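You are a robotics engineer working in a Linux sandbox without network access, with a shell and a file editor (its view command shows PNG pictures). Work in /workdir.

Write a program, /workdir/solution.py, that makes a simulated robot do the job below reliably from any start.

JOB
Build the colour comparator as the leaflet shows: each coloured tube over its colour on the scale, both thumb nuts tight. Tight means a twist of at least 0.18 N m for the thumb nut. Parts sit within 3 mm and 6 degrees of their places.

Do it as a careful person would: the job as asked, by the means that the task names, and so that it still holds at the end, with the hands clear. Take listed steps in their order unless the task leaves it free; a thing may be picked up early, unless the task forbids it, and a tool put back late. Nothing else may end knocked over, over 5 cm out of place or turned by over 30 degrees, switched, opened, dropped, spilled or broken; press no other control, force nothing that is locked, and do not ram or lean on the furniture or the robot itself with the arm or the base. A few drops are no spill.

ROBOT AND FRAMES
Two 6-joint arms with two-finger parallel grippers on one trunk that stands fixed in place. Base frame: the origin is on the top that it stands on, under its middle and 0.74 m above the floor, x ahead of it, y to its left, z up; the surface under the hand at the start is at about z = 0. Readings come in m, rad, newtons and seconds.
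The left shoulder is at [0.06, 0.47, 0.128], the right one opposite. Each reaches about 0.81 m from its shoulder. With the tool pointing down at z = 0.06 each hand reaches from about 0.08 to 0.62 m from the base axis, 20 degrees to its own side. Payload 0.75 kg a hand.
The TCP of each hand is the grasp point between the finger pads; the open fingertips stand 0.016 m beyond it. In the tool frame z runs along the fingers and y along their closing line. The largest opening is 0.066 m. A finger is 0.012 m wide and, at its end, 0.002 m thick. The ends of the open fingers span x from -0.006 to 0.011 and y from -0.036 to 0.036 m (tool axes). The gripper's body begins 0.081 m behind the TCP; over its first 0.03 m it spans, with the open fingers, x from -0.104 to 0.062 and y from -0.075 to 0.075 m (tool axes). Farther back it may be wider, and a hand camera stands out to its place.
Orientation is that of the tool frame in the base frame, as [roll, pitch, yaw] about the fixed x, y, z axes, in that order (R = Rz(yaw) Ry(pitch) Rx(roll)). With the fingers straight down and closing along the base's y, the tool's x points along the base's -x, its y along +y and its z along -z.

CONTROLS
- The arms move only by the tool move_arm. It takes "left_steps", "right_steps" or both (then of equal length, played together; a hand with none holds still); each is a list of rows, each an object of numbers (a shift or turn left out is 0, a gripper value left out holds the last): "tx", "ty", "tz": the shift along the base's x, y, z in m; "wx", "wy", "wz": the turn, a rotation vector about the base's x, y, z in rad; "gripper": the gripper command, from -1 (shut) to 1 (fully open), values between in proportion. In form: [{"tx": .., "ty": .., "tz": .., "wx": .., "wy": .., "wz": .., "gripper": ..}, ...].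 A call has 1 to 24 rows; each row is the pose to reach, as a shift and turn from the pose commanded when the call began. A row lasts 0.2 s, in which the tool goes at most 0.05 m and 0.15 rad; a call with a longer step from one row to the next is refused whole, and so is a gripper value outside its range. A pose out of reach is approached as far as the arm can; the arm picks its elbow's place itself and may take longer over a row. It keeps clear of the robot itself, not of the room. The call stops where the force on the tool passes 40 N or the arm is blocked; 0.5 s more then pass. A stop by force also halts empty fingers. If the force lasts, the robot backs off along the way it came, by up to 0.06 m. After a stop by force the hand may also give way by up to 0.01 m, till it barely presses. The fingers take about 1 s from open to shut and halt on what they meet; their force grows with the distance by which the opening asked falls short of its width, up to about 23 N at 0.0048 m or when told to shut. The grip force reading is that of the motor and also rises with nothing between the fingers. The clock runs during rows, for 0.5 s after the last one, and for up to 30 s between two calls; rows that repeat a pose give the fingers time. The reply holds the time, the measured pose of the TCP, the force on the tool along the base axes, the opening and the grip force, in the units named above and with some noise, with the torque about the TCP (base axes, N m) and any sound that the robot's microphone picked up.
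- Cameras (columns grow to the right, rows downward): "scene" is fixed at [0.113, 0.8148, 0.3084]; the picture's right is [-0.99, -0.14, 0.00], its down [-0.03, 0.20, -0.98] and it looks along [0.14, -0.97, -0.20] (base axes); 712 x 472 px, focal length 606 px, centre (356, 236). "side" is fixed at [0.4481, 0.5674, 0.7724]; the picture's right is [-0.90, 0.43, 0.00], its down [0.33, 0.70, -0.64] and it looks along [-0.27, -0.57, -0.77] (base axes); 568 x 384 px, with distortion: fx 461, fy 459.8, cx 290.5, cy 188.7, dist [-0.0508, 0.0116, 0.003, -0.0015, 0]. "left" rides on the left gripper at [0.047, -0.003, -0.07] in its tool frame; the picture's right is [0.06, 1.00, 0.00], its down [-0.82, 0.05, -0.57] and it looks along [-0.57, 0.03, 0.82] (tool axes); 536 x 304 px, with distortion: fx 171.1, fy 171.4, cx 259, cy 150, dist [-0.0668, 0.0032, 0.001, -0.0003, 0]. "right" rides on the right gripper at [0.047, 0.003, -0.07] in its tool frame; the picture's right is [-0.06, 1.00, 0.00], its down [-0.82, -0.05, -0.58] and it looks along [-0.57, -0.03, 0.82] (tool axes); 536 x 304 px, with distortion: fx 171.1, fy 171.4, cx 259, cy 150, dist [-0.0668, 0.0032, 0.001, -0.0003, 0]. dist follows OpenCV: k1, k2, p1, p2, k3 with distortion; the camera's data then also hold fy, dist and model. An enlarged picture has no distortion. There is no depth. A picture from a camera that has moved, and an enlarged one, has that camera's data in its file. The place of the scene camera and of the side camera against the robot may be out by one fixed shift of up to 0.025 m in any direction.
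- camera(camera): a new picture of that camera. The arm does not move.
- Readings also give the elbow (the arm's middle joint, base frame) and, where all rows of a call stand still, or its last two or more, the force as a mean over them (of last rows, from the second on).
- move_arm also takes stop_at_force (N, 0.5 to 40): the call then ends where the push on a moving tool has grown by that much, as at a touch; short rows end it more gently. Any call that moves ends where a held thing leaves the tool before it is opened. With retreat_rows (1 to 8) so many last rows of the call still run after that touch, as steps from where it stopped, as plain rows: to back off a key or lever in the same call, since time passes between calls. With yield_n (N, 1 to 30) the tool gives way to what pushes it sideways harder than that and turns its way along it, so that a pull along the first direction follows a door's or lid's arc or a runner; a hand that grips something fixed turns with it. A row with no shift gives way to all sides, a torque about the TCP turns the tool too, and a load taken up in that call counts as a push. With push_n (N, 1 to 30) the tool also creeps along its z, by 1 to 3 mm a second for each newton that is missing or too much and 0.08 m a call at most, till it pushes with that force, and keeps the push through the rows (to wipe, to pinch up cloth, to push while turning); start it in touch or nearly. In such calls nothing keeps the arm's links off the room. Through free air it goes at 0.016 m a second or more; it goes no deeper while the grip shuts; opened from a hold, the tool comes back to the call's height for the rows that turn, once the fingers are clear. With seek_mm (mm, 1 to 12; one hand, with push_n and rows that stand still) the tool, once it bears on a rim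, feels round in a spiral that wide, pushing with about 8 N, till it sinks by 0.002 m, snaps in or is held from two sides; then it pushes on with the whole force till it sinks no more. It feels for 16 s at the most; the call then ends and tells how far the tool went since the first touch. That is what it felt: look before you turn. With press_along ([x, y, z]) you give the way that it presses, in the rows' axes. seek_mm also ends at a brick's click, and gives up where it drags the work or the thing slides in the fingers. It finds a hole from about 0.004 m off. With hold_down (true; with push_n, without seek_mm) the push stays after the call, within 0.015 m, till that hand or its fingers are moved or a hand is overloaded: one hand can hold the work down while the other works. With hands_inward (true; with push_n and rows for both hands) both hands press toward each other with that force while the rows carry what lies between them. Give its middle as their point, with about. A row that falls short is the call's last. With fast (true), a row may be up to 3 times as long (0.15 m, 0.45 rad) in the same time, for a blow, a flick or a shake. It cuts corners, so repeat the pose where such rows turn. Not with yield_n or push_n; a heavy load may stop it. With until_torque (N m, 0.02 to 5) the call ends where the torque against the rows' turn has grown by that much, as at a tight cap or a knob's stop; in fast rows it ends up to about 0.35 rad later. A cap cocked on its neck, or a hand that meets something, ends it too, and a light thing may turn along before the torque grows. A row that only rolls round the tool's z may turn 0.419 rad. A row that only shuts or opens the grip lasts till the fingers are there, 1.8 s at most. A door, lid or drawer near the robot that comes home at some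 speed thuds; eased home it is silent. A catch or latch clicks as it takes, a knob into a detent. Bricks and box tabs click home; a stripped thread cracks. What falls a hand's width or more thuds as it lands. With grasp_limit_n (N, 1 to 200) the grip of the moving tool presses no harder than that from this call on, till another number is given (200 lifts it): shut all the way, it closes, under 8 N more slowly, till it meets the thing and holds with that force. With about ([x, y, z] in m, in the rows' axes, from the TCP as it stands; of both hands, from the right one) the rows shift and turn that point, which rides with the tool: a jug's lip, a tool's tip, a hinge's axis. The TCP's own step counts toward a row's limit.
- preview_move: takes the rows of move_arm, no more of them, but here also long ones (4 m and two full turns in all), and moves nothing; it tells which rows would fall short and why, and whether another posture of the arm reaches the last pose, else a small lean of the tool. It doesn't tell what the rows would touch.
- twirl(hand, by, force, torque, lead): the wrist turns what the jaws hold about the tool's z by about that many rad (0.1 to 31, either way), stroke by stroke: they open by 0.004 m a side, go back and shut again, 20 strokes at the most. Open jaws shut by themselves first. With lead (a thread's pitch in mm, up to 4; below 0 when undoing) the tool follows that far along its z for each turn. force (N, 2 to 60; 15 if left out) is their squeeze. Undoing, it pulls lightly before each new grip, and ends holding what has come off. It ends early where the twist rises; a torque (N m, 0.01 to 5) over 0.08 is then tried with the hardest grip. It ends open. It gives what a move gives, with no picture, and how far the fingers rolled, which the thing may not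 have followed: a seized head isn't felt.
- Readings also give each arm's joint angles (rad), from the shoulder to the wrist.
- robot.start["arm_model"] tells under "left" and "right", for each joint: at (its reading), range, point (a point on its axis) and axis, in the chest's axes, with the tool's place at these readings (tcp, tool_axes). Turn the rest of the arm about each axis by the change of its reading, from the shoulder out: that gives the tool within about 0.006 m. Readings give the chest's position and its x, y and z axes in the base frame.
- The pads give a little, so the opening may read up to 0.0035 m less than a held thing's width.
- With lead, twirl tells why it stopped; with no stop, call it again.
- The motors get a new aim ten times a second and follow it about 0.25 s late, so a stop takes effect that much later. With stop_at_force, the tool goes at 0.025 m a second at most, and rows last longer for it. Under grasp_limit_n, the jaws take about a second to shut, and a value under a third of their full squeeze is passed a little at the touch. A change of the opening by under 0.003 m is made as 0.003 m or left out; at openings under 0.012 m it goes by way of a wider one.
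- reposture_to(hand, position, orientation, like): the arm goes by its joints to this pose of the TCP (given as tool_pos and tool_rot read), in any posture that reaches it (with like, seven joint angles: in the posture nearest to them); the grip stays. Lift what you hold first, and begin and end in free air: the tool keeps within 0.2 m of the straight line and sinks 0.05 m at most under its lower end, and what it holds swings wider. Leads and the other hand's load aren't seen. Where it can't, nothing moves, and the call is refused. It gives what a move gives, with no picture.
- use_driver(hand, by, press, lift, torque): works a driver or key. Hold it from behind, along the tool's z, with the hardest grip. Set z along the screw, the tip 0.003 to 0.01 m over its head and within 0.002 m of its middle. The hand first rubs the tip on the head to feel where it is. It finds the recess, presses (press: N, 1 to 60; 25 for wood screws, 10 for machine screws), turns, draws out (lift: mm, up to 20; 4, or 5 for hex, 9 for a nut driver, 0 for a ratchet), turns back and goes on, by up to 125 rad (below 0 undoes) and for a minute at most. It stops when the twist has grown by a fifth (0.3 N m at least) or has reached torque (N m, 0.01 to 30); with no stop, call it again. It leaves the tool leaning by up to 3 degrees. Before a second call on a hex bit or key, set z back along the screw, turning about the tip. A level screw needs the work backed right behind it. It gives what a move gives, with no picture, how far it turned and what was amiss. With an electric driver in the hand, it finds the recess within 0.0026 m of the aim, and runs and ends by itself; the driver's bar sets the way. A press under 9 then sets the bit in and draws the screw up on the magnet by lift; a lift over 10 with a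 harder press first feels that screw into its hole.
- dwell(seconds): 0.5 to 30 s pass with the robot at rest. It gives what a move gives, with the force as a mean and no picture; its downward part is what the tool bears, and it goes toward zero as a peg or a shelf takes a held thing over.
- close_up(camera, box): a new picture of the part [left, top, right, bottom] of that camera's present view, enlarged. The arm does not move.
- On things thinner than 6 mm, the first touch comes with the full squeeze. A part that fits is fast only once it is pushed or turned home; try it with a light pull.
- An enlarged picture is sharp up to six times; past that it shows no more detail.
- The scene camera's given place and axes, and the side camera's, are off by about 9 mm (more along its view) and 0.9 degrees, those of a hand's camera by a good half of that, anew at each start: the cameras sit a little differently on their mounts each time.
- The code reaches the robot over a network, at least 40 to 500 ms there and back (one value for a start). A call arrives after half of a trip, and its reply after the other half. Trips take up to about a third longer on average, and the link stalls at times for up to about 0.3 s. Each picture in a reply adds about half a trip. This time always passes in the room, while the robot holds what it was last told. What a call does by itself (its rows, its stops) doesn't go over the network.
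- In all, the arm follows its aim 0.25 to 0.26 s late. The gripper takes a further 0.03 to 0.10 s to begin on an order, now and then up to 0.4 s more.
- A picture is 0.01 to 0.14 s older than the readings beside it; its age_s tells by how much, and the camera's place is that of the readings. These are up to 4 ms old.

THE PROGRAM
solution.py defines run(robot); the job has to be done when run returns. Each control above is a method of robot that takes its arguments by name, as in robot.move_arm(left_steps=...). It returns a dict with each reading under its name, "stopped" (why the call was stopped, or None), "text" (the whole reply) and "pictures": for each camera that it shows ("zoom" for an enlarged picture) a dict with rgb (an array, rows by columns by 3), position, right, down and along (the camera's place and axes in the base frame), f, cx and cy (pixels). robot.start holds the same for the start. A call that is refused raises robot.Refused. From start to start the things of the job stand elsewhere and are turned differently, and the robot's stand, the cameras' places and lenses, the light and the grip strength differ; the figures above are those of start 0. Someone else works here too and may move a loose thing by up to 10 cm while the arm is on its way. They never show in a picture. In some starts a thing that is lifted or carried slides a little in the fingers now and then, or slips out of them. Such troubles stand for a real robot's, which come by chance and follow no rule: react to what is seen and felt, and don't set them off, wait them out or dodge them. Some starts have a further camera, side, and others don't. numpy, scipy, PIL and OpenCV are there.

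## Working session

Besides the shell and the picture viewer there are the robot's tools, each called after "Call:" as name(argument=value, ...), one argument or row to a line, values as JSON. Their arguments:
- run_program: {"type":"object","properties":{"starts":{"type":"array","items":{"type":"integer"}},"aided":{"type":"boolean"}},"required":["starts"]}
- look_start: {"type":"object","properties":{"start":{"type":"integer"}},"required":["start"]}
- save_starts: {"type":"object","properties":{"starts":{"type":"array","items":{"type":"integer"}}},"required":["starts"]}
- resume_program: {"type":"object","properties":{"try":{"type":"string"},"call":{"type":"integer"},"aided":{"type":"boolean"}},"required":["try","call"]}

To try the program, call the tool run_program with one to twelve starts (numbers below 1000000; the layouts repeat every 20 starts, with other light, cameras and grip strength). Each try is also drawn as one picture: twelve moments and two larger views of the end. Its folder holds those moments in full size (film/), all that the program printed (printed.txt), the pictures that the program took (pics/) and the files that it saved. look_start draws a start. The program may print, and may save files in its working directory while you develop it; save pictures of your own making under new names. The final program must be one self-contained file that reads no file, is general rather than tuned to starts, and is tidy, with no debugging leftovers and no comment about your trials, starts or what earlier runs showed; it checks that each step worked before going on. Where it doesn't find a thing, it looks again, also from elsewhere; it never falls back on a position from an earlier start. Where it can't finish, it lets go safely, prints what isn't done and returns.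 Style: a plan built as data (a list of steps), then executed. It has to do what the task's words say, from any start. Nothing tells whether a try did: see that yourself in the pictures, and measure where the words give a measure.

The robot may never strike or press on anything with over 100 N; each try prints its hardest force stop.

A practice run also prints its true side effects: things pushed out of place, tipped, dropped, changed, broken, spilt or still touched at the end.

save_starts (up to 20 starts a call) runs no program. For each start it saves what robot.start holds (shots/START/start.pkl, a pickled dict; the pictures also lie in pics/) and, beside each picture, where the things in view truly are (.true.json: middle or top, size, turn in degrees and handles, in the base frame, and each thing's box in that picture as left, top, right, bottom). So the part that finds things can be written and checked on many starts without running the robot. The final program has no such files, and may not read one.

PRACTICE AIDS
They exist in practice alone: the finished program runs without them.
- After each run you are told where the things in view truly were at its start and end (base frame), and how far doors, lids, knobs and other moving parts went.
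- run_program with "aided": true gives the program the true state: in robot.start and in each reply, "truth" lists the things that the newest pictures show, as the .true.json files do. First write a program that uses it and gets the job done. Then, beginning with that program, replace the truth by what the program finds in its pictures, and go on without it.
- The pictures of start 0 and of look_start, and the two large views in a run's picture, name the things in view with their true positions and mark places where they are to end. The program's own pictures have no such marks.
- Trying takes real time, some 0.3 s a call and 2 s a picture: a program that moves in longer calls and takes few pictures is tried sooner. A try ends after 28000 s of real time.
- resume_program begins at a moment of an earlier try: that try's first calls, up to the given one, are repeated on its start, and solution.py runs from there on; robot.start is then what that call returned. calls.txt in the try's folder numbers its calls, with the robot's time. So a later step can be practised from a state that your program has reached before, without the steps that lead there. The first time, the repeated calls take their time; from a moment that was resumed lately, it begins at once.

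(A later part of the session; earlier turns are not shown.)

```bash
cd /workdir && sed -n 520,1050p solution.py
```

```text
                          self.shape.high[2] - self.tip_height * MM - ends.max(0))
        tools = pose(rotation, np.c_[offset * MM, 0 * offset, height] - rotation @ PAD)
        costs = np.square(tilt / 35) + np.square(offset / 35)
        if 90 in self.rests:
            by_faces = inv(self.shape.lying(np.array([90, -90]) * DEG, 90 * DEG)) @ tools[costs.argmin()]
            tools, costs = np.concatenate([tools, by_faces]), np.r_[costs, 16, 16]
        if side:
            tools, costs = np.concatenate(self.symmetries()[:, None] @ tools), np.tile(costs, self.spins)
            aside = (side * apply(tools, np.vstack([PALM.corners, FINGER_END]))[..., 0]).min(1) > 16 * MM
            tools, costs = tools[aside], costs[aside]
        order = np.argsort(costs, kind="stable")
        return tools[order], costs[order]


TUBE = Kind(tube_shape(TUBE_LENGTH, 0.58), 16, 34, 54, 24, ((0, 0, 5, 20), (0, 0, 60, 18)), (0, 15, 30, 45))
CELL = Kind(tube_shape(CELL_LENGTH, 0.46), 16, 34, 100, 24, ((0, 0, 5, 20), (0, 0, 108, 18)), (0, 15, 30, 45, 55))
SCREEN = Kind(screen_shape(), 3, 26, 37, 2, ((-108, 0, 20, 40), (108, 0, 20, 40), (0, 0, 30, 45)),
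              (-10, 0, 10, 20, 30, 40, 50), (-70, -50, -25, 0, 25, 50, 70), (-1, 1))
BAR = Kind(bar_shape(), 30, 50, -4, 1, ((-STUD_X, 0, 4, 25), (STUD_X, 0, 4, 25), (84, 0, 8, 35)),
           (-10, 0, 10, 20, 30, 40), (-50, -25, 0, 25, 50), (-1, 1))
NUT = Kind(nut_shape(), 26, 46, 3.5, 24, ((0, 0, 10, 22),),
           (0, 15, -20, 30, 49, -41, 65, -65, 90, -90, 115, -115, 139, -131, 160, -160, 180),
           sides=(0,), rests=(0, 90, -90, 180))


@dataclass(frozen=True)
class Entry:
    """A way into a seat. Each stage is (x, y, z, tip) in mm and degrees: where the leading end, half a span
    from the part's middle, lies from its seated place, and by how much the other end is raised. At the gate
    the part must be within the tolerance; inside, it has stuck if it stays more than lag above a stage.
    Seated, it lies within play of its place."""

    above: tuple
    hover: tuple
    gate: tuple
    inside: tuple
    tolerance: float
    lag: float = 5.5
    watched: bool = True
    span: float = 0
    play: float = 2.7

    def pose(self, stage, lead):
        x, y, z, tip = stage
        end = lead * self.span / 2 * MM
        return shift(end + lead * x * MM, y * MM, z * MM) @ pose(turn(1, lead * tip * DEG)) @ shift(-end)

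    def stops(self):
        """Poses in which a part may have stuck on its way in, with either end at any height."""
        heights = np.arange(0, self.gate[2], 10.5)
        return [self.pose((0, 0, lead, np.arctan2(other - lead, self.span) / DEG), 1)
                for lead, other in zip(*grid(heights, heights)) if self.span or lead == other]


POCKET = Entry((0, 0, 78, 0), (0, 0, 48, 0), (0, 0, 38, 0), ((0, 0, 25, 0),), 1.2, watched=False)
BAR_HOLE = Entry((0, 0, 102, 0), (0, 0, 94, 0), (0, 0, 84, 0), ((0, 0, 69, 0), (0, 0, 24, 0)), 1.3)
SLOT = Entry((-15, 10, 56, 6), (-15, 2, 46, 6), (-15, 2, 38, 6),
             ((-15, 2, 24, 6), (-15, -2.7, 23, 6), (0.3, -1.5, 22, 6), (1, -1.3, 20, 0)), 1.8, 7.5, span=230)
STUDS = Entry((0, 0, 36, 2.2), (0, 0, 34, 2.2), (0, 0, 25, 2.2), ((0, 0, 15, 2.2), (0, 0, 8, 0.5)), 0.9, 4.8,
              span=2 * STUD_X)
THREAD = Entry((0, 0, 22, 0), (0, 0, 20, 0), (0, 0, 11, 0), ((0, 0, 5, 0), (0, 0, 1, 0)), 1.0, 4.5)
RACK_HOLE = Entry((0, 0, 50, 0), (0, 0, 34, 0), (0, 0, 26, 0), ((0, 0, 13, 0),), 1.3)
CLIPS = Entry((0, 0, 36, 2), (0, 0, 30, 2), (0, 0, 20, 2), ((0, 0, 10, 2), (0, 0, 5, 0)), 0.9, 4.8, span=180)
FLAT = Entry((0, 0, 35, 0), (0, 0, 25, 0), (0, 0, 8, 0), (), 5, watched=False, play=10)


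@dataclass(frozen=True, eq=False)
class Seat:
    """Where a part stands or is to stand: a pose on a holder, or on the bench if there is none."""

    holder: Frame
    local: np.ndarray
    entry: Entry

    @classmethod
    def on(cls, holder, position, entry):
        return cls(holder, shift(*np.array(position) * MM), entry)

    def pose(self):
        return self.local if self.holder is None else self.holder.pose() @ self.local

    def holds(self, part):
        off = inv(self.pose()) @ part.pose()
        return max(np.hypot(*off[:2, 3]), off[2, 3], -off[2, 3] / 2) < self.entry.play * MM and lean(off) < 5 * DEG


class Part(Frame):
    """A loose part of the kit; seat is where it stands, or last stood."""

    def __init__(self, estimator, name, kind, seat, sigmas):
        super().__init__(estimator, seat.holder, seat.local, sigmas, kind.shape, name)
        self.kind, self.seat = kind, seat

    def spots(self):
        return [(self.position(spot[:3]), spot[3] * MM) for spot in self.kind.spots]

    def fills(self, arm):
        """Whether the opening of this arm fits the part between the pads, which give a little."""
        by_faces = abs(arm.pose()[:3, 1] @ self.pose()[:3, 2]) > 0.9
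        width = self.shape.high[2] / MM if by_faces else self.kind.width
        return max(width - 4.5, 0.7) < arm.gap / MM < width + 1

    def with_holder(self):
        return [self.parent, self] if self.parent and self.parent is self.seat.holder else [self]

    def settle(self, seat):
        self.seat = seat
        self.put(seat.holder, seat.local, self.kind.seated)

    def spin(self, symmetry):
        """Name the part's axes anew, by a turn that leaves its shape as it is."""
        self.blur(np.zeros(6))
        self.filter.mix(self.slots, adjoint(inv(symmetry)))
        self.local = self.local @ symmetry

    def pad_noise(self, shifts, turns):
        """Noise of a held part that slides and turns about the pads, given in tool axes."""
        return adjoint(inv(self.relative()) @ shift(*PAD)) * spread_of(shifts, turns)


# ---------------------------------------------------------------- arms

JOINTS = [0, 1, 3, 4, 5, 6]
FULL_GAP = 66 * MM


class Trouble(Exception):
    """Something did not work out as planned."""


class NoWay(Trouble):
    """An arm has stayed where it was, for want of a free way."""


def likeness(joints, postures):
    """A penalty for each row of joint angles that is near one of these postures."""
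    return sum(3 * np.exp(-np.square(joints - q).sum(1) / 1.5) for q in postures)


class Kinematics:
    """Closed-form kinematics of one arm; its joint angles are signed so that both arms are alike."""

    MASSES = ((1, 0.8, 0.7), (2, 0.32, 0.5), (2, 0.41, 0.85), (4, 0.12, 0.35), (5, 0.6, 0.5))

    def __init__(self, model, chest):
        points = np.array(model["point"])[JOINTS] + chest
        side = np.sign(model["axis"][0][2])
        self.signs = np.array([side, 1, 1, side, 1, side])
        self.limits = np.array(model["range"])[JOINTS]
        angles = np.array(model["at"])[JOINTS] * self.signs
        self.shoulder = points[1]
        upper = turn(2, -angles[0]) @ (points[2] - points[1])
        self.upper, self.crank = np.linalg.norm(upper), np.arctan2(upper[0], upper[2]) - angles[1]
        self.forearm = np.linalg.norm(points[4] - points[2])
        self.hand = np.linalg.norm(np.array(model["tcp"]) + chest - points[4])

    def links(self, q):
        """Poses of the upper arm, the forearm and the tool."""
        q = np.moveaxis(q, -1, 0)
        upper = pose(turn(2, q[0]) @ turn(1, q[1] + self.crank), self.shoulder)
        forearm = upper @ pose(turn(1, q[2] - self.crank), (0, 0, self.upper))
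        wrist = pose(turn(2, q[3]) @ turn(1, q[4]) @ turn(2, q[5]), (0, 0, self.forearm))
        return upper, forearm, forearm @ wrist @ shift(z=self.hand)

    def forward(self, q):
        return self.links(q)[2]

    def inverse(self, tool):
        """Joint angles for tool poses, and how much room is left to the ends of reach and range (rad)."""
        wrist = tool[..., :3, 3] - self.hand * tool[..., :3, 2] - self.shoulder
        out, span = np.hypot(wrist[..., 0], wrist[..., 1]), np.linalg.norm(wrist, axis=-1)
        cosine = (span ** 2 - self.upper ** 2 - self.forearm ** 2) / (2 * self.upper * self.forearm)
        bend = np.arccos(np.clip(cosine, -1, 1))
        waist = np.arctan2(wrist[..., 1], wrist[..., 0])
        slope = np.arctan2(out, wrist[..., 2]) - np.arctan2(self.forearm * np.sin(bend),
                                                           self.upper + self.forearm * np.cos(bend))
        rest = turn(1, -slope - bend) @ turn(2, -waist) @ tool[..., :3, :3]
        q = np.stack([waist, slope - self.crank, bend + self.crank,
                      np.arctan2(rest[..., 1, 2], rest[..., 0, 2]), np.arccos(np.clip(rest[..., 2, 2], -1, 1)),
                      np.arctan2(rest[..., 2, 1], -rest[..., 2, 0])], -1)
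        room = np.minimum(q - self.limits[:, 0], self.limits[:, 1] - q).min(-1)
        return q, np.min([room, bend - 0.12, q[..., 4] - 0.3, 1.9 - np.abs(q[..., 3]), out * 5 - 0.4], 0)

    def axes(self, q):
        """The tool pose, and a point and the direction of each joint's axis."""
        upper, forearm, tool = self.links(q)
        wrist = apply(forearm, (0, 0, self.forearm))
        pitch = forearm[:3, :3] @ turn(2, q[3])[:, 1]
        return (tool, np.array([self.shoulder, self.shoulder, forearm[:3, 3], wrist, wrist, wrist]),
                np.array([(0, 0, 1), upper[:3, 1], upper[:3, 1], forearm[:3, 2], pitch, tool[:3, 2]]))

    def jacobian(self, q):
        """Twist of the tool, in its own axes, for a turn of each joint."""
        tool, points, axes = self.axes(q)
        return np.vstack([(np.cross(axes, tool[:3, 3] - points) @ tool[:3, :3]).T, (axes @ tool[:3, :3]).T])

    def gravity(self, q):
        """Torque of the arm's weight about each joint."""
        tool, points, axes = self.axes(q)
        spans = {1: points[1:3], 2: points[2:4], 4: (points[4], tool[:3, 3]), 5: (points[4], apply(tool, (-0.024, 0, 0)))}
        torque = np.zeros(6)
        for joint, mass, share in self.MASSES:
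            centre = spans[joint][0] + share * (spans[joint][1] - spans[joint][0])
            arm, axis = centre - points[:joint + 1], axes[:joint + 1]
            torque[:joint + 1] += 9.81 * mass * (axis[:, 1] * arm[:, 0] - axis[:, 0] * arm[:, 1])
        return torque


class Arm(Frame):
    """An arm: as a frame it is the true tool pose, estimated from the joint readings and their errors."""

    SAG = 2.4e-3
    FRICTION = np.array([2, 13, 9, 3, 6, 5]) * 1e-3
    WANDER = np.array([0.8, 1.5, 1.5, 2, 2.5, 2]) * 1e-3

    def __init__(self, robot, estimator, name):
        start = robot.start
        foot = Frame(estimator, None, np.eye(4), spread_of(0.5, (0.15, 0.15, 0.05)))
        super().__init__(estimator, foot, np.eye(4), shape=PALM, name=name)
        self.robot = robot
        self.kin = Kinematics(start["arm_model"][name], np.round(start["chest position"], 3))
        self.offsets = estimator.reserve(np.array([10, 12, 12, 20, 40, 40]) * 1e-3)
        self.give = estimator.reserve(np.array([0, 2, 4, 10, 12, 5]) * 1e-3)
        self.wander = estimator.reserve(self.WANDER)
        self.fingers = [Frame(estimator, self, np.eye(4), shape=finger_shape(side), name="finger") for side in (-1, 1)]
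        self.limbs = [Frame(estimator, None, np.eye(4), shape=link_shape(300, 35), name="limb") for _ in range(2)]
        self.q = self.load = self.gap = self.held = self.partner = None
        self.shunned, self.setbacks = [], 0
        self.read(start)
        mount = inv(self.kin.forward(self.q)) @ camera_pose(start["pictures"][name])
        self.camera = Frame(estimator, self, mount, spread_of((4, 4, 7), 0.45))
        self.aim = self.q - self.SAG * self.load
        self.trail = np.array([self.FRICTION, -self.FRICTION])

    def body(self):
        return [self, *self.fingers, *self.limbs]

    def errors(self, load):
        state = self.filter.state
        return state[self.offsets] + state[self.give] * load + state[self.wander]

    def joints(self):
        return self.q + self.errors(self.load)

    def relative(self):
        return self.kin.forward(self.joints())

    def camera_at(self, q):
        """The true pose of the hand camera at other readings of the joints."""
        return self.parent.pose() @ self.kin.forward(q + self.errors(self.kin.gravity(q))) @ self.camera.relative()

    def locate(self):
        place, jacobian = super().locate()
        joints = self.kin.jacobian(self.joints())
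        jacobian[:, self.offsets] = jacobian[:, self.wander] = joints
        jacobian[:, self.give] = joints * self.load
        return place, jacobian

    def read(self, reply):
        roll, pitch, yaw = reply[self.name + "_tool_rot"]
        self.stand_at(pose(turn(2, yaw) @ turn(1, pitch) @ turn(0, roll), reply[self.name + "_tool_pos"]))
        self.gap = reply[self.name + "_finger_gap"]
        for side, finger in zip((-1, 1), self.fingers):
            finger.local = shift(y=side * self.gap / 2)

    def read_both(self, reply):
        """An arm at rest creeps, so its readings count as well."""
        self.read(reply)
        self.partner.read(reply)

    def stand_at(self, reading):
        q = self.kin.inverse(reading)[0]
        if self.q is not None:
            keep = np.exp(-np.linalg.norm(q - self.q) / 0.6)
            self.filter.blur(self.wander, self.WANDER * np.sqrt(1 - keep ** 2), keep)
        self.q, self.load = q, self.kin.gravity(q)
        for limb, place in zip(self.limbs, self.kin.links(q)):
            limb.local = place

    def solve(self, tools):
        """True joint angles for true tool poses, with the room left."""
        return self.kin.inverse(inv(self.parent.pose()) @ tools)

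    def aims_for(self, tools):
        """Joint commands that bring the true tool along these poses, despite sag and friction."""
        aims, goals, at = [], [], self.q
        trail = self.q - self.aim - self.SAG * self.load
        for q in self.solve(tools)[0]:
            load = self.kin.gravity(q)
            goal = q - self.errors(load)
            moves = np.abs(goal - at) > 1e-3
            trail = np.where(moves, np.where(goal > at, self.trail[1], self.trail[0]), trail)
            at = np.where(moves, goal, at)
            aims.append(at - self.SAG * load - trail)
            goals.append(at)
        return np.array(aims), np.array(goals)

    def steps(self, aims, gap=None):
        """The argument of a call that leads through these joint commands."""
        begin, rows = self.kin.forward(self.aim), []
        for tool in self.kin.forward(aims):
            step = np.r_[tool[:3, 3] - begin[:3, 3], rotation_vector(tool[:3, :3] @ begin[:3, :3].T)]
            rows.append(dict(zip(("tx", "ty", "tz", "wx", "wy", "wz"), step.tolist())))
            if gap is not None:
                rows[-1]["gripper"] = float(np.clip(2 * gap / FULL_GAP - 1, -1, 1))
        return {self.name + "_steps": rows}

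    def accepts(self, tools):
        """Whether the robot's own guard would let the arm pass along these true tool poses."""
        tools = tools[np.unique(np.linspace(len(tools) - 1, 0, 24).astype(int))]
        with suppress(self.robot.Refused):
            return "would meet" not in self.robot.preview_move(**self.steps(self.aims_for(tools)[0]))["text"]
        return True

    def send(self, aims, gap=None, **options):
        reply = self.robot.move_arm(**self.steps(aims, gap), **options)
        self.aim = aims[-1]
        self.read_both(reply)
        return reply

    def follow(self, tools, speed=0.2, rest=0, free=True):
        """Move along true tool poses, easing in and out. In free air, learn how the joints trail."""
        aims, goals = self.aims_for(np.reshape(tools, (-1, 4, 4)))
        aims, goals = np.vstack([self.aim, aims]), np.vstack([self.q, goals])
        places = self.kin.forward(aims)
        steps = [max(np.linalg.norm(twist[:3]), 0.3 * np.linalg.norm(twist[3:]), 0.25 * np.abs(change).max(), 1e-6)
                 for twist, change in zip(map(to_twist, inv(places[:-1]) @ places[1:]), np.diff(aims, axis=0))]
        way = np.r_[0, np.cumsum(steps)]
        count = int(way[-1] / (0.2 * speed)) + 1
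        pace = np.minimum(np.minimum(np.arange(count + 2) + 1.5, np.arange(count + 2)[::-1] + 0.7) / 3, 1)
        pace = pace if count > 2 else np.ones(count)
        marks = np.r_[np.cumsum(pace) / pace.sum(), np.ones(rest)] * way[-1]
        rows = np.transpose([np.interp(marks, way, column) for column in aims.T])
        for first in range(0, len(rows), 24):
            reply = self.send(rows[first:first + 24])
            if reply["stopped"] or "out of reach" in reply["text"]:
                self.shunned.append(goals[-1])
                self.synchronise()
                raise Trouble(f"the {self.name} arm did not get through: {reply['stopped'] or 'out of reach'}")
        if free:
            self.learn_trail(goals)

    def slide(self, tool, speed, free=False):
        self.follow(straight(self.pose(), tool), speed, rest=1, free=free)

    def learn_trail(self, goals):
        trail = self.q - self.aim - self.SAG * self.load
        for joint, column in enumerate(goals.T):
            earlier = column[np.abs(column - column[-1]) > 4e-3]
            if len(earlier):
                forward = int(column[-1] > earlier[-1])
                self.trail[forward, joint] += 0.35 * np.clip(trail[joint] - self.trail[forward, joint], -0.01, 0.01)

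    def take_up_slack(self):
        """After a call that chose its own end, take the command to lie where the arm rests."""
        self.aim = self.q - self.SAG * self.load

    def synchronise(self):
        """In free air, give the present pose as an absolute command, so that the command is known again."""
        self.take_up_slack()
        tool = self.kin.forward(self.aim)
        angles = [np.arctan2(tool[2, 1], tool[2, 2]), -np.arcsin(tool[2, 0]), heading(tool)]
        like = np.insert(self.q * self.kin.signs, 2, 0)
        with suppress(self.robot.Refused):
            self.read_both(self.robot.reposture_to(hand=self.name, position=tool[:3, 3].tolist(),
                                                   orientation=[float(a) for a in angles], like=like.tolist()))

    def relax(self):
        """Take the allowance for friction out of the command, so that shaking does not make the arm creep."""
        self.send(np.tile(self.q - self.SAG * self.load, (2, 1)))

    def grip(self, gap, **options):
        self.send(np.tile(self.aim, (2, 1)), gap, **options)

    def roll(self, angle, step, **options):
        """Turn only the last joint to this angle, by at most step a row. Returns the last reply."""
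        count = int(abs(angle - self.aim[5]) / step) + 1
        aims = np.tile(self.aim, (count, 1))
        aims[:, 5] = np.linspace(self.aim[5], angle, count + 1)[1:]
        for first in range(0, count, 24):
            reply = self.send(aims[first:first + 24], **options)
            if reply["stopped"]:
                self.take_up_slack()
                break
        return reply


# ---------------------------------------------------------------- pictures

def camera_pose(picture):
    u, _, v = np.linalg.svd(np.c_[picture["right"], picture["down"], picture["along"]])
    return pose(u @ v, picture["position"])


class View:
    """One picture with its lens; points are given in the camera's axes."""

    def __init__(self, picture):
        self.image = picture["rgb"].astype(np.float32)
        self.size = np.array(self.image.shape[1::-1])
        self.focal = np.array([picture["f"], picture.get("fy", picture["f"])])
        self.centre = np.array([picture["cx"], picture["cy"]]) - 0.5
        self.dist = np.array(picture["dist"]) if "dist" in picture else np.zeros(5)

    def project(self, points):
        x, y = np.moveaxis(points[..., :2] / np.maximum(points[..., 2:], 1e-3), -1, 0)
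        k1, k2, p1, p2, k3 = self.dist
        square = np.minimum(x * x + y * y, 9)
        gain = 1 + square * (k1 + square * (k2 + square * k3))
        bent = [x * gain + 2 * p1 * x * y + p2 * (square + 2 * x * x),
                y * gain + p1 * (square + 2 * y * y) + 2 * p2 * x * y]
        return np.stack(bent, -1) * self.focal + self.centre

    def shows(self, points, border=3):
        pixels = self.project(points)
        return ((points[..., 2] > 0.02) & (np.linalg.norm(points[..., :2], axis=-1) < 2.4 * points[..., 2])
                & (pixels > border).all(-1) & (pixels < self.size - 1 - border).all(-1))

    def sample(self, pixels):
        return cv2.remap(self.image, pixels.astype(np.float32), None, cv2.INTER_LINEAR, borderMode=cv2.BORDER_REPLICATE)

    def strongest_colour(self, points):
        """Hue in degrees and saturation at that one of the points which is most colourful."""
        colours = self.sample(self.project(points)[None])[0] * self.shows(points)[:, None]
        return cv2.cvtColor(colours[None], cv2.COLOR_RGB2HSV)[0, np.ptp(colours, axis=1).argmax(), :2]

    def zoom_box(self, point, radius):
        """The box that shows a ball about a point as large as stays sharp."""
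        rim = self.project(point + radius * np.array([(1, 0, 0), (-1, 0, 0), (0, 1, 0), (0, -1, 0)]))
        half = self.size / 2 * np.clip((np.ptp(rim, axis=0) / self.size).max(), 1 / 6, 0.7)
        middle = np.clip(rim.mean(0) + 0.5, half, self.size - half)
        return np.r_[middle - half, middle + half].tolist()

    def nearest_edges(self, pixels, normals, reach):
        """Offset along each normal to the likeliest edge within reach, and its strength (0 for none)."""
        span = np.ceil(reach.max()) + 1.5
        steps = np.arange(-span, span + 0.1, 0.5)
        line = pixels[:, None] + steps[:, None] * normals[:, None]
        sideways = 1.5 * (normals[:, ::-1] * (1, -1))[:, None]
        profile = (self.sample(line - sideways) + self.sample(line) + self.sample(line + sideways)) / 3
        slope = np.linalg.norm(profile[:, 3:] - profile[:, :-3], axis=2)
        level = (profile[:, 4:-1] + profile[:, 1:-4]).mean(2) / 2
        before, peak, after = slope[:, :-2], slope[:, 1:-1], slope[:, 2:]
        offset = steps[2:-3] + 0.25 + 0.25 * (before - after) / np.minimum(before - 2 * peak + after, -1e-6)
        found = (peak > before) & (peak >= after) & (peak > 7) & (np.abs(offset) < reach[:, None])
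        contrast = np.where(found, peak / (level + 30), 0)
        offset = np.where(found, offset, 0)
        merit = np.sqrt(np.minimum(contrast, 0.5)) * np.exp(-np.square(offset / reach[:, None]))
        best = np.arange(len(pixels)), merit.argmax(1)
        return offset[best], np.minimum(contrast[best] / 0.15, 1)

    def edge_rows(self, place, points, tangents):
        """For edge points of a thing at place: pixels, normals, pixels per twist, and tolerance in pixels."""
        inside = self.shows(apply(place, points))
        points, tangents = points[inside], tangents[inside]
        local = apply(place, points)
        pixels = self.project(local)
        rates = np.stack([self.project(local + 1e-5 * axis) - pixels for axis in place[:3, :3].T], -1) / 1e-5
        normals = (rates @ tangents[..., None])[:, ::-1, 0] * (1, -1)
        normals /= np.linalg.norm(normals, axis=1, keepdims=True) + 1e-9
        gain = (normals[:, None] @ rates)[:, 0]
        tolerance = np.maximum(0.7, 0.25 * MM * np.linalg.norm(gain, axis=1))
        return pixels, normals, np.c_[gain, np.cross(points, gain)], tolerance


def name_colours(samples):
    """For each colour's name the index of the sample (hue, saturation) that shows it, or None if one is missing."""
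    hue, saturation = np.transpose(samples)
    miss = np.abs(wrap((hue - np.array(list(HUES.values()))[:, None]) * DEG)) / DEG + 200 * (saturation < 0.2)
    names, picks = linear_sum_assignment(miss - 30 * saturation)
    return dict(zip(HUES, picks)) if miss[names, picks].max() < 30 else None


def unhidden(points, seen, places, grow=0.7 * MM):
    """Narrow the mask seen to the points that no frame hides; points and places are in the camera's axes."""
    rays = points / np.linalg.norm(points, axis=1, keepdims=True)
    for frame, place in places.items():
        margin = grow if frame.slots is not None else grow + 0.8 * MM
        centre, radius = apply(place, frame.shape.centre), frame.shape.radius + 2 * margin
        near = np.flatnonzero(seen & (centre @ centre - np.square(np.maximum(rays @ centre, 0)) < radius ** 2))
        if len(near):
            back = inv(place)
            seen[near] = ~frame.shape.hides(back[:3, 3], apply(back, points[near]), margin)
    return seen


def unhidden_edges(frame, places):
    """Edge points of a frame that nothing hides; places holds every frame's pose in the camera's axes."""
    eye = inv(places[frame])[:3, 3]
    points, tangents = frame.shape.edges(eye)
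    others = {other: place for other, place in places.items() if other is not frame}
    seen = unhidden(apply(places[frame], points), ~frame.shape.hides(eye, points, -0.3 * MM), others)
    return points[seen], tangents[seen]


@dataclass(frozen=True)
class Fit:
    """Poses in a camera's axes, their information and pull, and the agreement of each with the pictures."""

    poses: list
    info: np.ndarray
    pull: np.ndarray
    agreement: np.ndarray

    @property
    def clarity(self):
        return self.agreement[:, :2].mean(1) @ self.agreement[:, 2] / max(self.agreement[:, 2].sum(), 1)


class EdgeFit:
    """Fits the edges of some frames to views taken from one place, starting from the filter's belief."""

    def __init__(self, views, frames, places, spread):
        self.views, self.frames, self.places, self.spread = views, frames, places, spread
        self.blocks = [slice(6 * k, 6 * k + 6) for k in range(len(frames))]

    def poses(self, twists):
        return [self.places[frame] @ from_twist(twists[block]) for frame, block in zip(self.frames, self.blocks)]

    def edges(self, twists):
        places = dict(self.places)
        for frame, place in zip(self.frames, self.poses(twists)):
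            correction = place @ inv(self.places[frame])
            places.update({other: correction @ before for other, before in self.places.items()
                           if other is frame or other.rides_on(frame) and other not in self.frames})
        return [unhidden_edges(frame, places) for frame in self.frames]

    def match(self, place, edges, spread):
        """Rows, offsets, strengths and reaches of one frame's edge points, all in units of their tolerance."""
        found = [np.zeros((0, 9))]
        for view in self.views:
```

```bash
cd /workdir && sed -n 1050,1560p solution.py
```

```text
        for view in self.views:
            pixels, normals, rows, tolerance = view.edge_rows(place, *edges)
            reach = np.maximum(2.5 * np.sqrt((rows @ spread * rows).sum(1)), 2.5 * tolerance)
            if len(rows) and (view is self.views[0] or np.median(reach) < 14):
                reach = np.minimum(reach, 16)
                offset, strength = view.nearest_edges(pixels, normals, reach)
                found.append(np.c_[rows / tolerance[:, None], offset / tolerance, strength, reach / tolerance])
        found = np.vstack(found)
        return found[:, :6], *found[:, 6:].T

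    def settle(self, twists, edges, shares):
        """Match and solve by turns, while the search narrows to these shares of the prior spread."""
        size = len(twists)
        for share in shares:
            matches = [self.match(place, found, share ** 2 * self.spread[block, block])
                       for place, found, block in zip(self.poses(twists), edges, self.blocks)]
            step = np.zeros(size)
            for _ in range(4):
                info, pull = np.zeros((size, size)), np.zeros(size)
                for (rows, offset, strength, reach), block in zip(matches, self.blocks):
                    weight = strength / (1 + np.square((offset - rows @ step[block]) / (0.3 * reach)))
                    info[block, block], pull[block] = rows.T * weight @ rows, rows.T @ (weight * offset)
                step = self.spread @ np.linalg.solve(np.eye(size) + info @ self.spread, pull + info @ twists) - twists
            twists = twists + step
        agreement = [self.agreement(rows, (np.abs(offset - rows @ step[block]) < 1) & (strength > 0), block)
                     for (rows, offset, strength, _), block in zip(matches, self.blocks)]
        return twists, info, pull - info @ step, np.array(agreement)

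    def agreement(self, rows, fits, block):
        """Share of the edge points that fit, overall and in the worst direction, and the number in view."""
        if len(rows) < 8:
            return 0, 0, len(rows)
        floor = np.diag(spread_of(0.3, 0.3) ** -2.0) + np.linalg.inv(self.spread[block, block])
        worst = np.linalg.eigvals(np.linalg.solve(rows.T @ rows + floor, rows[fits].T @ rows[fits] + floor)).real.min()
        return fits.mean(), worst, len(rows)

    def solve(self, tries, random):
        """The best fit from several starts."""
        best, merit = None, -1
        root = np.linalg.cholesky(self.spread)
        for attempt in range(tries):
            twists = root @ random.normal(size=len(root)) * (0.9 if attempt else 0)
            edges = [(points[::2], tangents[::2]) for points, tangents in self.edges(twists)]
            twists, _, _, agreement = self.settle(twists, edges, (1, 1, 0.6, 0.4, 0.25, 0.15, 0.08, 0))
            judged = agreement[agreement[:, 2] >= 8]
            if judged[:, :2].sum() > merit:
                best, merit = twists, judged[:, :2].sum()
            if (judged[:, :2] > (0.92, 0.7)).all():
                break
        twists, info, pull, agreement = self.settle(best, self.edges(best), (0.1, 0.03, 0, 0))
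        return Fit(self.poses(twists), info, pull, agreement)


# ---------------------------------------------------------------- the scene: looking and moving

def wrist_coordinates(kin, tool):
    """Distance, bearing and height of the wrist, and the tool's yaw from that bearing, its tilt and its roll."""
    x, y, z = tool[:3, 3] - kin.hand * tool[:3, 2] - kin.shoulder
    upright = tool[:3, :3] @ turn(1, np.pi)
    return np.array([np.hypot(x, y), np.arctan2(y, x), z, wrap(heading(upright) - np.arctan2(y, x)),
                     np.arcsin(upright[2, 0]), np.arctan2(upright[2, 1], upright[2, 2])])


def tools_at(kin, coordinates):
    out, bearing, height, yaw, tilt, roll = np.moveaxis(coordinates, -1, 0)
    rotation = turn(2, bearing + yaw) @ turn(1, -tilt) @ turn(0, roll) @ turn(1, np.pi)
    wrist = np.stack([out * np.cos(bearing), out * np.sin(bearing), height], -1) + kin.shoulder
    return pose(rotation, wrist + kin.hand * rotation[..., 2])


class Scene:
    """What is known of the bench, and the looks and moves that use and improve it."""

    PICTURE_NOISE = spread_of(0.12, 0.08)
    TRANSIT_MARGIN, ARM_MARGIN = 14 * MM, 15 * MM

    def __init__(self, robot):
        self.robot, self.filter, self.random = robot, Filter(), np.random.default_rng(0)
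        self.arms = self.left, self.right = [Arm(robot, self.filter, name) for name in ("left", "right")]
        self.left.partner, self.right.partner = self.right, self.left
        self.lenses = {arm: View(robot.start["pictures"][arm.name]) for arm in self.arms}
        self.things, self.lost, self.doubted = [], [], []
        self.stand = self.fixture(stand_shape([arm.kin.shoulder for arm in self.arms]))
        self.low_air = self.fixture(boxes_shape(((-50, 600), (-600, 600), (0, 130))))
        self.background = self.fixture(boxes_shape(((410, 900), (-900, 900), (0, 270))))

    def fixture(self, shape):
        return Frame(self.filter, None, np.eye(4), shape=shape)

    def add(self, name, shape):
        self.things.append(Frame(self.filter, None, np.eye(4), np.zeros(6), shape, name))
        return self.things[-1]

    def add_part(self, name, kind, seat, sigmas):
        self.things.append(Part(self.filter, name, kind, seat, sigmas))
        return self.things[-1]

    def riders(self, holder):
        """The holder, if it is a thing, and all things that move with it."""
        return [thing for thing in self.things if thing.rides_on(holder)]

    def located(self):
        return [thing for thing in self.things if not any(thing.rides_on(lost) for lost in self.lost)]

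    def surroundings(self, arm):
        """Everything with a shape that does not move with this arm."""
        return [thing for thing in self.located() if not thing.rides_on(arm)] + [self.stand] + arm.partner.body()

    def keep_out(self):
        """Zones that the arms stay out of: the back of the bench, and the low air while a thing may be anywhere."""
        return [self.background, self.low_air] if self.lost or self.doubted else [self.background]

    # -- looking

    def places_from(self, arm, tool=None):
        """Poses of all shapes in the axes of this arm's camera, now or with its tool at another pose."""
        back = inv((arm.pose() if tool is None else tool) @ arm.camera.relative())
        return {**self.foreground(arm), **{frame: back @ frame.pose() for frame in self.surroundings(arm)}}

    def foreground(self, arm):
        """Poses of the fingers and of what they hold, in the axes of their camera."""
        back = inv(arm.camera.pose())
        return {frame: back @ frame.pose() for frame in arm.fingers + self.riders(arm)}

    def photograph(self, arm, spots=()):
        """A picture from a hand, and an enlarged one of each spot (centre, radius) that is in view."""
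        views = [View(self.robot.camera(camera=arm.name)["pictures"][arm.name])]
        for centre, radius in spots:
            centre = apply(inv(arm.camera.pose()), centre)
            if views[0].shows(centre, -10):
                box = views[0].zoom_box(centre, radius)
                views.append(View(self.robot.close_up(camera=arm.name, box=box)["pictures"]["zoom"]))
        return views

    def fit(self, arm, views, frames, tries):
        _, jacobian = self.filter.predict(arm.camera, frames)
        spread = jacobian @ self.filter.cov @ jacobian.T + np.diag(np.tile(self.PICTURE_NOISE, len(frames)) ** 2)
        return EdgeFit(views, frames, self.places_from(arm), spread).solve(tries, self.random)

    def fuse(self, arm, frames, fit):
        self.filter.update(arm.camera, frames, fit.poses, fit.info, fit.pull, np.tile(self.PICTURE_NOISE, len(frames)))

    def register(self, arm, views, frames, tries=4, share=0.5):
        """Fit frames to the views and fuse those of which at least this share of the edges agrees. Returns those."""
        while frames:
            fit = self.fit(arm, views, frames, tries)
            needed = np.maximum(share, [frame.shape.clarity - 0.08 for frame in frames])
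            merit = np.minimum(fit.agreement[:, 0] / needed, fit.agreement[:, 1] / (needed - 0.35))
            if merit.min() >= 1:
                self.fuse(arm, frames, fit)
                break
            frames = [frame for frame, value in zip(frames, merit) if value > merit.min()]
        return frames

    def look(self, arm, frames, spots=(), **options):
        return self.register(arm, self.photograph(arm, spots), frames, **options)

    def viewpoints(self, arm, target, distances):
        """Reachable tool poses from which the camera sees the target past the fingertips."""
        yaw, tilt, distance, slant = grid(np.arange(-180, 180, 24) * DEG, np.arange(-20, 81, 20) * DEG,
                                          distances, np.array([8, 24]) * DEG)
        rotation = pointing(yaw, tilt)
        sight = np.c_[-np.sin(slant), 0 * slant, np.cos(slant)] * distance[:, None] + arm.camera.relative()[:3, 3]
        tools = pose(rotation, target - (rotation @ sight[..., None])[..., 0])
        return tools[arm.solve(tools)[1] > 0.12]

    def view_merit(self, arm, tool, frames):
        """How well a picture from this tool pose would fix the poses of the frames."""
        places, merit = self.places_from(arm, tool), 0
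        scale = np.diag(spread_of(1, 0.5))
        for frame in frames:
            _, _, rows, tolerance = self.lenses[arm].edge_rows(places[frame], *unhidden_edges(frame, places))
            rows = rows / tolerance[:, None] @ scale
            doubt = np.diag(np.linalg.inv(np.eye(6) + rows.T @ rows))
            merit -= np.log(doubt[:2].sum() if isinstance(frame, Part) and frame.kind.round else doubt.sum())
        return merit

    def go_to_view(self, arm, target, frames, distances=(0.17, 0.23, 0.3), unlike=(), side=(0, 0, 0), askew=0):
        """Move to a good place to see the frames from, in no posture like those in unlike. A side draws the camera
        toward it, or to askew degrees off it, by its length."""
        def facing(tools):
            sight = apply(tools, arm.camera.relative()[:3, 3]) - target
            angle = np.arctan2(np.linalg.norm(np.cross(sight, side), axis=1), sight @ side)
            return np.linalg.norm(side) * np.cos(angle - askew * DEG)

        tools = self.viewpoints(arm, target, distances)
        tools = tools[np.argsort(0.05 * self.random.random(len(tools)) - facing(tools))[:300]]
        tools = tools[self.clearance(arm, tools) > 20 * MM][:90]
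        if arm.partner.held:
            tools = tools[self.clearance(arm, shift(z=0.05) @ tools) > 20 * MM]
        merit = np.array([self.view_merit(arm, tool, frames) for tool in tools]) + 15 * facing(tools)
        joints = arm.solve(tools)[0]
        merit -= 0.12 * np.abs(joints - arm.q).max(-1, initial=0) + likeness(joints, [*unlike, *arm.shunned])
        self.go_to_any(arm, tools[np.argsort(-merit)], rest=2)

    # -- moving

    def clearance(self, arm, tools, gap=None, carrying=None, ignore=()):
        """Spare distance of the arm from everything else with its tool at each pose; at most 0.04 m."""
        if not len(tools):
            return np.zeros(0)
        gap = arm.gap if gap is None else gap
        if carrying is None:
            carrying = [(arm.held, arm.held.relative())] if arm.held else []
        parts = [(arm.shape.skin, 6 * MM)] + [(finger.shape.skin + (0, side * gap / 2, 0), 0)
                                              for side, finger in zip((-1, 1), arm.fingers)]
        parts += [(apply(local, thing.shape.skin), 0) for thing, local in carrying]
        upper, forearm, _ = arm.kin.links(arm.solve(tools)[0])
        bone = np.c_[np.zeros((11, 2)), np.linspace(0, 0.3, 11)]
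        points = np.concatenate([apply(tools, np.vstack([skin for skin, _ in parts])),
                                 apply(forearm, bone), apply(upper, bone[8:])], 1)
        padding = np.concatenate([np.full(len(skin), pad) for skin, pad in parts] + [np.full(14, 50 * MM)])
        spare = np.minimum((points[..., 2] - padding).min(1), 0.04)
        low, high = points.min(1) - 0.11, points.max(1) + 0.11
        for frame in self.surroundings(arm) + self.keep_out():
            if frame in ignore or any(frame is thing for thing, _ in carrying):
                continue
            place = frame.pose()
            corners = apply(place, frame.shape.corners)
            near = np.flatnonzero((low < corners.max(0)).all(1) & (high > corners.min(0)).all(1))
            if len(near):
                local = apply(inv(place), points[near].reshape(-1, 3))
                pads = np.tile(padding, len(near)) + self.ARM_MARGIN * (frame in arm.partner.body())
                rows = np.repeat(near, len(padding))
                beyond = np.maximum(frame.shape.low - local, local - frame.shape.high)
                close = np.maximum(np.maximum(beyond[:, 0], beyond[:, 1]), beyond[:, 2]) - pads < spare[rows]
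                if close.any():
                    np.minimum.at(spare, rows[close], frame.shape.distance(local[close]) - pads[close])
        return spare

    def route(self, arm, goal):
        """Tool poses along a free way to the goal, or None."""
        kin, start = arm.kin, arm.pose()
        first, last = wrist_coordinates(kin, start), wrist_coordinates(kin, goal)
        ignore = [self.low_air] if self.clearance(arm, start[None]) < 0 else []
        ends = self.clearance(arm, np.array([start, goal]), ignore=ignore)

        def raised(point, height, pull):
            out = min(point[0] - pull, np.sqrt(max((kin.upper + kin.forearm - 0.012) ** 2 - height ** 2, 0)))
            return np.r_[max(out, min(point[0], 0.2)), point[1], height, point[3:]]

        top = max(first[2], last[2])
        options = [[]] + [[raised(first, top + rise, pull), raised(last, top + rise, pull)]
                          for pull in (0, 0.08, 0.18, -0.07) for rise in (0, 0.025, 0.06, 0.1, 0.16)]
        for _ in range(25):
            rise, pull = self.random.uniform((0, -0.08), (0.2, 0.2))
            middle = (first + last) / 2 * (1, 1, 1, 1, self.random.uniform(), 1)
            middle += self.random.normal(size=6) * (0.05, 0.3, 0, 0.5, 0, 0)
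            options.append([raised(first, first[2] + rise / 2, pull / 2), raised(middle, top + rise, pull),
                            raised(last, last[2] + rise / 2, pull / 2)])
        for vias in options:
            corners = np.array([first, *vias, last])
            legs = np.linalg.norm(np.diff(corners, axis=0) * (1, 0.5, 1, 0.15, 0.25, 0.25), axis=1)
            way = np.r_[0, np.cumsum(legs + 1e-6)]
            marks = np.linspace(0, way[-1], int(way[-1] / 0.015) + 2)[1:]
            tools = tools_at(kin, np.transpose([np.interp(marks, way, column) for column in corners.T]))
            joints, room = arm.solve(np.vstack([[start], tools]))
            if room.min() < min(0.02, room[0] - 0.01) or np.abs(np.diff(joints, axis=0)).max() > 0.4:
                continue
            away = np.array([marks, way[-1] - marks])
            needed = (np.minimum(ends, 8 * MM)[:, None] - 2 * MM + 0.2 * (away - 0.06).clip(0)).min(0)
            needed = np.minimum(needed, self.TRANSIT_MARGIN)
            if all((self.clearance(arm, tools[k::3], ignore=ignore) >= needed[k::3]).all() for k in range(3)):
                return tools
        return None

    def go_to_any(self, arm, goals, rest=0, depth=0):
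        """Go to the first goal that has a free way, with room to sink on by depth. Returns its index."""
        for index, goal in enumerate(goals[:8]):
            tools = self.route(arm, goal)
            if tools is not None and arm.accepts(np.vstack([tools, [shift(z=-depth) @ goal]])):
                arm.follow(tools, rest=rest)
                return index
            arm.shunned.append(arm.solve(goal)[0])
        raise NoWay(f"the {arm.name} arm found no free way")

    def go_to(self, arm, goal, rest=0):
        self.go_to_any(arm, [goal], rest)

    def park(self, arm):
        """Draw an arm back to its own side, high above the bench."""
        side = np.sign(arm.kin.shoulder[1])
        goals = tools_at(arm.kin, np.array([(out, -side * bearing, 0.34, 0, 0, 0)
                                            for out, bearing in ((0.24, 0.25), (0.2, 0.6), (0.2, 0))]))
        if np.linalg.norm(goals[0, :3, 3] - arm.position()) > 0.03:
            self.go_to_any(arm, goals[self.clearance(arm, goals) > 20 * MM])

    def make_way(self, arm):
        """Park the other arm; if this one stands in its way, draw this one back first."""
        try:
            self.park(arm.partner)
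        except Trouble:
            self.park(arm)
            self.park(arm.partner)

    def stand_back(self):
        self.make_way(self.left)
        self.park(self.left)


# ---------------------------------------------------------------- finding things

def ramp(value, low, high):
    return np.clip((value - low) / (high - low), 0, 1)


class TopView:
    """Pictures from above, fused into maps of how dark, grey, pale and brassy each spot is against the bench."""

    STEP = 4 * MM
    X, Y = np.meshgrid(np.arange(-0.1, 0.85, STEP), np.arange(-0.6, 0.6, STEP), indexing="ij")
    POINTS = np.c_[X.ravel(), Y.ravel(), np.full(X.size, 10 * MM)]
    BENCH = (X > 0.05) & (X < 0.4) & (np.abs(Y) < 0.45)

    def __init__(self, shots, known):
        """Each shot is (arm, joint readings, view, foreground). What known things cover is left blank."""
        total, weights = np.zeros((4, *self.X.shape)), 1e-3
        for arm, q, view, foreground in shots:
            camera = arm.camera_at(q)
            points = apply(inv(camera), self.POINTS)
            clear = unhidden(points, view.shows(points), foreground, 3 * MM)
            colour = np.log(view.sample(view.project(points).reshape(*self.X.shape, 2)) + 10)
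            colour -= np.median(colour[self.BENCH & clear.reshape(self.X.shape)], axis=0)
            warmth, dark = colour[..., 0] - colour[..., 2], ramp(-colour.mean(2), 0.6, 1.0)
            clear = unhidden(points, clear, {frame: inv(camera) @ frame.pose() for frame in known}, 7 * MM)
            weight = (clear * (camera[2, 3] / np.linalg.norm(points, axis=1)) ** 6).reshape(self.X.shape)
            total += weight * np.array([dark, ramp(-warmth, 0.04, 0.11) * (1 - dark),
                                        ramp(-warmth, -0.08, 0.08), ramp(warmth, 0.12, 0.35)])
            weights = weights + weight
        self.cues = dict(zip(("dark", "grey", "pale", "brass"), np.float32(total / weights)))

    def stencil(self, frames, back):
        """Weights that add up the rim of the frames' footprint, less the bench round it, about the first frame."""
        half = int(max(frame.shape.radius for frame in frames) / self.STEP) + 7
        steps = np.arange(-half, half + 1) * self.STEP
        points = apply(frames[0].pose(), np.transpose(grid(steps, steps, (3 * MM, 10 * MM, 18 * MM))))
        distance = np.min([frame.shape.distance(apply(inv(frame.pose()), points)) for frame in frames], 0)
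        covered = distance.reshape(len(steps), len(steps), -1).min(2) < 0
        depth, away = (distance_transform_edt(mask) * self.STEP for mask in (covered, ~covered))
        inside, around = np.array([covered & (depth < 30 * MM), (away > 5 * MM) & (away < 22 * MM)]) & (steps < back)
        return np.float32(inside / inside.sum() - around / around.sum())

    def matches(self, frames, sought):
        """The likeliest places of the first frame, which carries the others, the best first."""
        stencil = self.stencil(frames, sought.back)
        middle = (len(stencil) // 2,) * 2
        yaws = np.arange(*sought.yaws, 3)
        kernels = [cv2.warpAffine(stencil, cv2.getRotationMatrix2D(middle, float(yaw), 1), stencil.shape) for yaw in yaws]
        cue = self.cues[sought.cue]
        scores = np.array([cv2.filter2D(cue, -1, kernel, borderType=cv2.BORDER_CONSTANT) for kernel in kernels])
        region = (self.X > sought.xs[0]) & (self.X < sought.xs[1]) & (self.Y > sought.ys[0]) & (self.Y < sought.ys[1])
        score, places = scores.max(0) * region, []
        while score.max() > sought.least and len(places) < 4:
            at = np.unravel_index(score.argmax(), score.shape)
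            places.append(on_table(self.X[at], self.Y[at], yaws[scores[:, at[0], at[1]].argmax()] * DEG))
            score[np.hypot(self.X - self.X[at], self.Y - self.Y[at]) < 20 * MM + len(stencil) * self.STEP / 5] = 0
        return places


def turned(*yaws):
    """Guesses (pose, spread) for a thing that stands flat on the bench, turned by one of these angles in degrees."""
    return tuple((on_table(0, 0, yaw * DEG), spread_of((15, 12, 0.2), (0.05, 0.05, 4))) for yaw in yaws)


def toppled(shape, doubt):
    """Guesses, within doubt mm, for a nut that stands flat, leans on something, has tipped onto its hub's rim,
    lies on edge, or upside down."""
    guesses = [(np.eye(4), spread_of((doubt, doubt, 0.2), 0.05))]
    for tilt, count in ((0, 1), (48, 8), (90, 8), (180, 1)):
        for place in shape.lying(np.arange(count) * 2 * np.pi / count, tilt * DEG):
            motions = np.c_[adjoint(inv(place))[:, :3], adjoint(shift(*shape.centre))[:, 3:]]
            guesses.append((place, motions * spread_of((doubt, doubt, doubt / 2), (12, 12, 0.05))))
    return tuple(guesses)


@dataclass(frozen=True)
class Sought:
    """How a thing shows in the top view: its cue, the least score, the range of its turn (degrees), the
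    guesses that look alike from afar, the part of the bench where it may stand, and up to which y of its
    own its outline can be seen."""

    cue: str
    least: float
    yaws: tuple = (0, 1)
    alike: tuple = turned(0)
    xs: tuple = (-0.05, 0.62)
    ys: tuple = (-0.5, 0.5)
    back: float = np.inf

    def near(self, place):
        """The same for a thing that has been moved a little from a known place, and may carry parts by now."""
        (x, y), yaw = place[:2, 3], heading(place) / DEG
        return replace(self, least=0.12, yaws=(yaw - 42, yaw + 43), alike=turned(0),
                       xs=(x - 0.14, x + 0.14), ys=(y - 0.14, y + 0.14))


class Surveyor(Scene):
    """Finds the things on the bench."""

    STATIONS = ((0.22, 0.75, 0.38, 0, -0.2, 0), (0.4, 1.15, 0.36, -0.95, -0.2, 0),
                (0.37, 0.7, 0.37, 0.75, -0.15, 0), (0.42, 0.9, 0.36, -2.2, -0.1, 0))
    NUDGE = spread_of((3, 3, 0), (0, 0, 1))

    def __init__(self, robot):
        super().__init__(robot)
        self.shots, self.sought = [], {}

    def free_arm(self, point):
        """The arm that is nearer to the point, unless it holds something."""
        arm = self.left if point[1] > 0 else self.right
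        return arm.partner if arm.held else arm

    def lose(self, thing):
        if thing not in self.lost:
            self.lost.append(thing)

    def missing(self, thing):
        """The trouble of not seeing a thing where it should be; it is in doubt from now on, as is what it stands in."""
        if thing.parent not in self.arms:
            self.doubted += [frame for frame in (thing.parent, thing) if frame and frame not in self.doubted]
        return Trouble(f"the {thing.name} is not seen where it should be")

    def survey(self, stray=0.0):
        """Take pictures of the whole bench from above, from the usual stations or from some way off them."""
        self.shots = []
        for arm in self.arms:
            self.make_way(arm)
            mirror = -np.sign(arm.kin.shoulder[1]) * np.array([0, 1, 0, 1, 0, 0]) + (1, 0, 1, 0, 1, 1)
            for station in self.STATIONS:
                stations = station + stray * self.random.uniform(-1, 1, (6, 6)) * (0.04, 0.2, 0, 0.7, 0, 0)
                with suppress(NoWay):
                    self.go_to_any(arm, tools_at(arm.kin, stations * mirror), rest=2)
                    self.shots.append((arm, arm.q, self.photograph(arm)[0], self.foreground(arm)))

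    def candidates(self, thing):
        return TopView(self.shots, self.located() + [self.stand]).matches(self.riders(thing), self.sought[thing])

    def find(self, thing):
        """Find a lost thing in the survey, and make sure of it by a close look."""
        for place in self.candidates(thing):
            self.lost.remove(thing)
            self.doubted.append(thing)
            try:
                found = self.confirm_at(thing, place)
            except Trouble:
                found = False
            self.doubted.pop()
            if found:
                return
            self.lost.append(thing)
        self.survey(stray=1)
        raise Trouble(f"the {thing.name} was not found")

    def find_again(self, thing):
        """See whether a doubted thing still stands where it stood. If not, and it shows from above, search for it."""
        if thing not in self.lost:
            if thing.parent is None:
                found = self.confirm_at(thing, thing.footing())
            else:
                found = self.confirm_in(thing, thing.seat)
            if not found and thing in self.sought:
                self.lose(thing)
                self.survey()
        if thing in self.lost:
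            self.find(thing)
        self.doubted.remove(thing)

    def confirm_at(self, thing, place):
        """Whether the thing is seen on the bench at about this place. How a nut lies shows only from the side."""
        def placed(guesses):
            return [(place @ local, spread) for local, spread in guesses]

        if not self.confirm(thing, None, placed(self.sought[thing].alike)):
            return False
        if not isinstance(thing, Part):
            self.sought[thing] = self.sought[thing].near(thing.pose())
            return True
        place = thing.footing()
        thing.seat = Seat(None, place, FLAT)
        return self.confirm(thing, None, placed(toppled(thing.shape, 2)), side=(0, 0, 2), askew=42)

    def confirm_in(self, part, seat):
        """Whether the part is seen in the seat, or stuck on its way in."""
        stuck = [(seat.local @ stop, spread_of((2, 2, 4), (3, 3, 1))) for stop in seat.entry.stops()]
        return self.confirm(part, seat.holder, [(seat.local, part.kind.seated)] + stuck)

    def confirm(self, thing, parent, guesses, side=(0, 0, 0.3), askew=0):
        """Take up that guess (pose on the parent, spread) from which the edges of the thing, and of long parts
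        on it, fit best. The first guess is favoured, and stays if two views show none. Tells whether one did."""
        thing.put(parent, *guesses[0])
        target = apply(thing.pose(), thing.shape.centre * (1, 1, 0.6))
        frames = [rider for rider in self.riders(thing) if rider is thing or rider.kind in (BAR, SCREEN)]
        spots = thing.spots() if parent else [(target, max(frame.shape.radius for frame in frames) + 25 * MM)]
        arm, postures = self.free_arm(target), []
        self.make_way(arm)
        for _ in range(2):
            self.go_to_view(arm, target, frames + [parent] * bool(parent), (0.22, 0.27, 0.32), postures, side, askew)
            postures.append(arm.q)
            views, fits = self.photograph(arm, spots), []
            if parent:
                parent.blur(self.NUDGE)
                self.register(arm, views, [parent], 16)
            for guess in guesses:
                thing.put(parent, *guess)
                fits.append(self.fit(arm, views, frames, max(160 // (len(guesses) + 1), 10)))
            best = np.argmax([fit.clarity - 0.05 * (fit is not fits[0]) for fit in fits])
            if fits[best].clarity > thing.shape.clarity:
                thing.put(parent, *guesses[best])
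                self.fuse(arm, frames, fits[best])
                return True
            thing.put(parent, *guesses[0])
```

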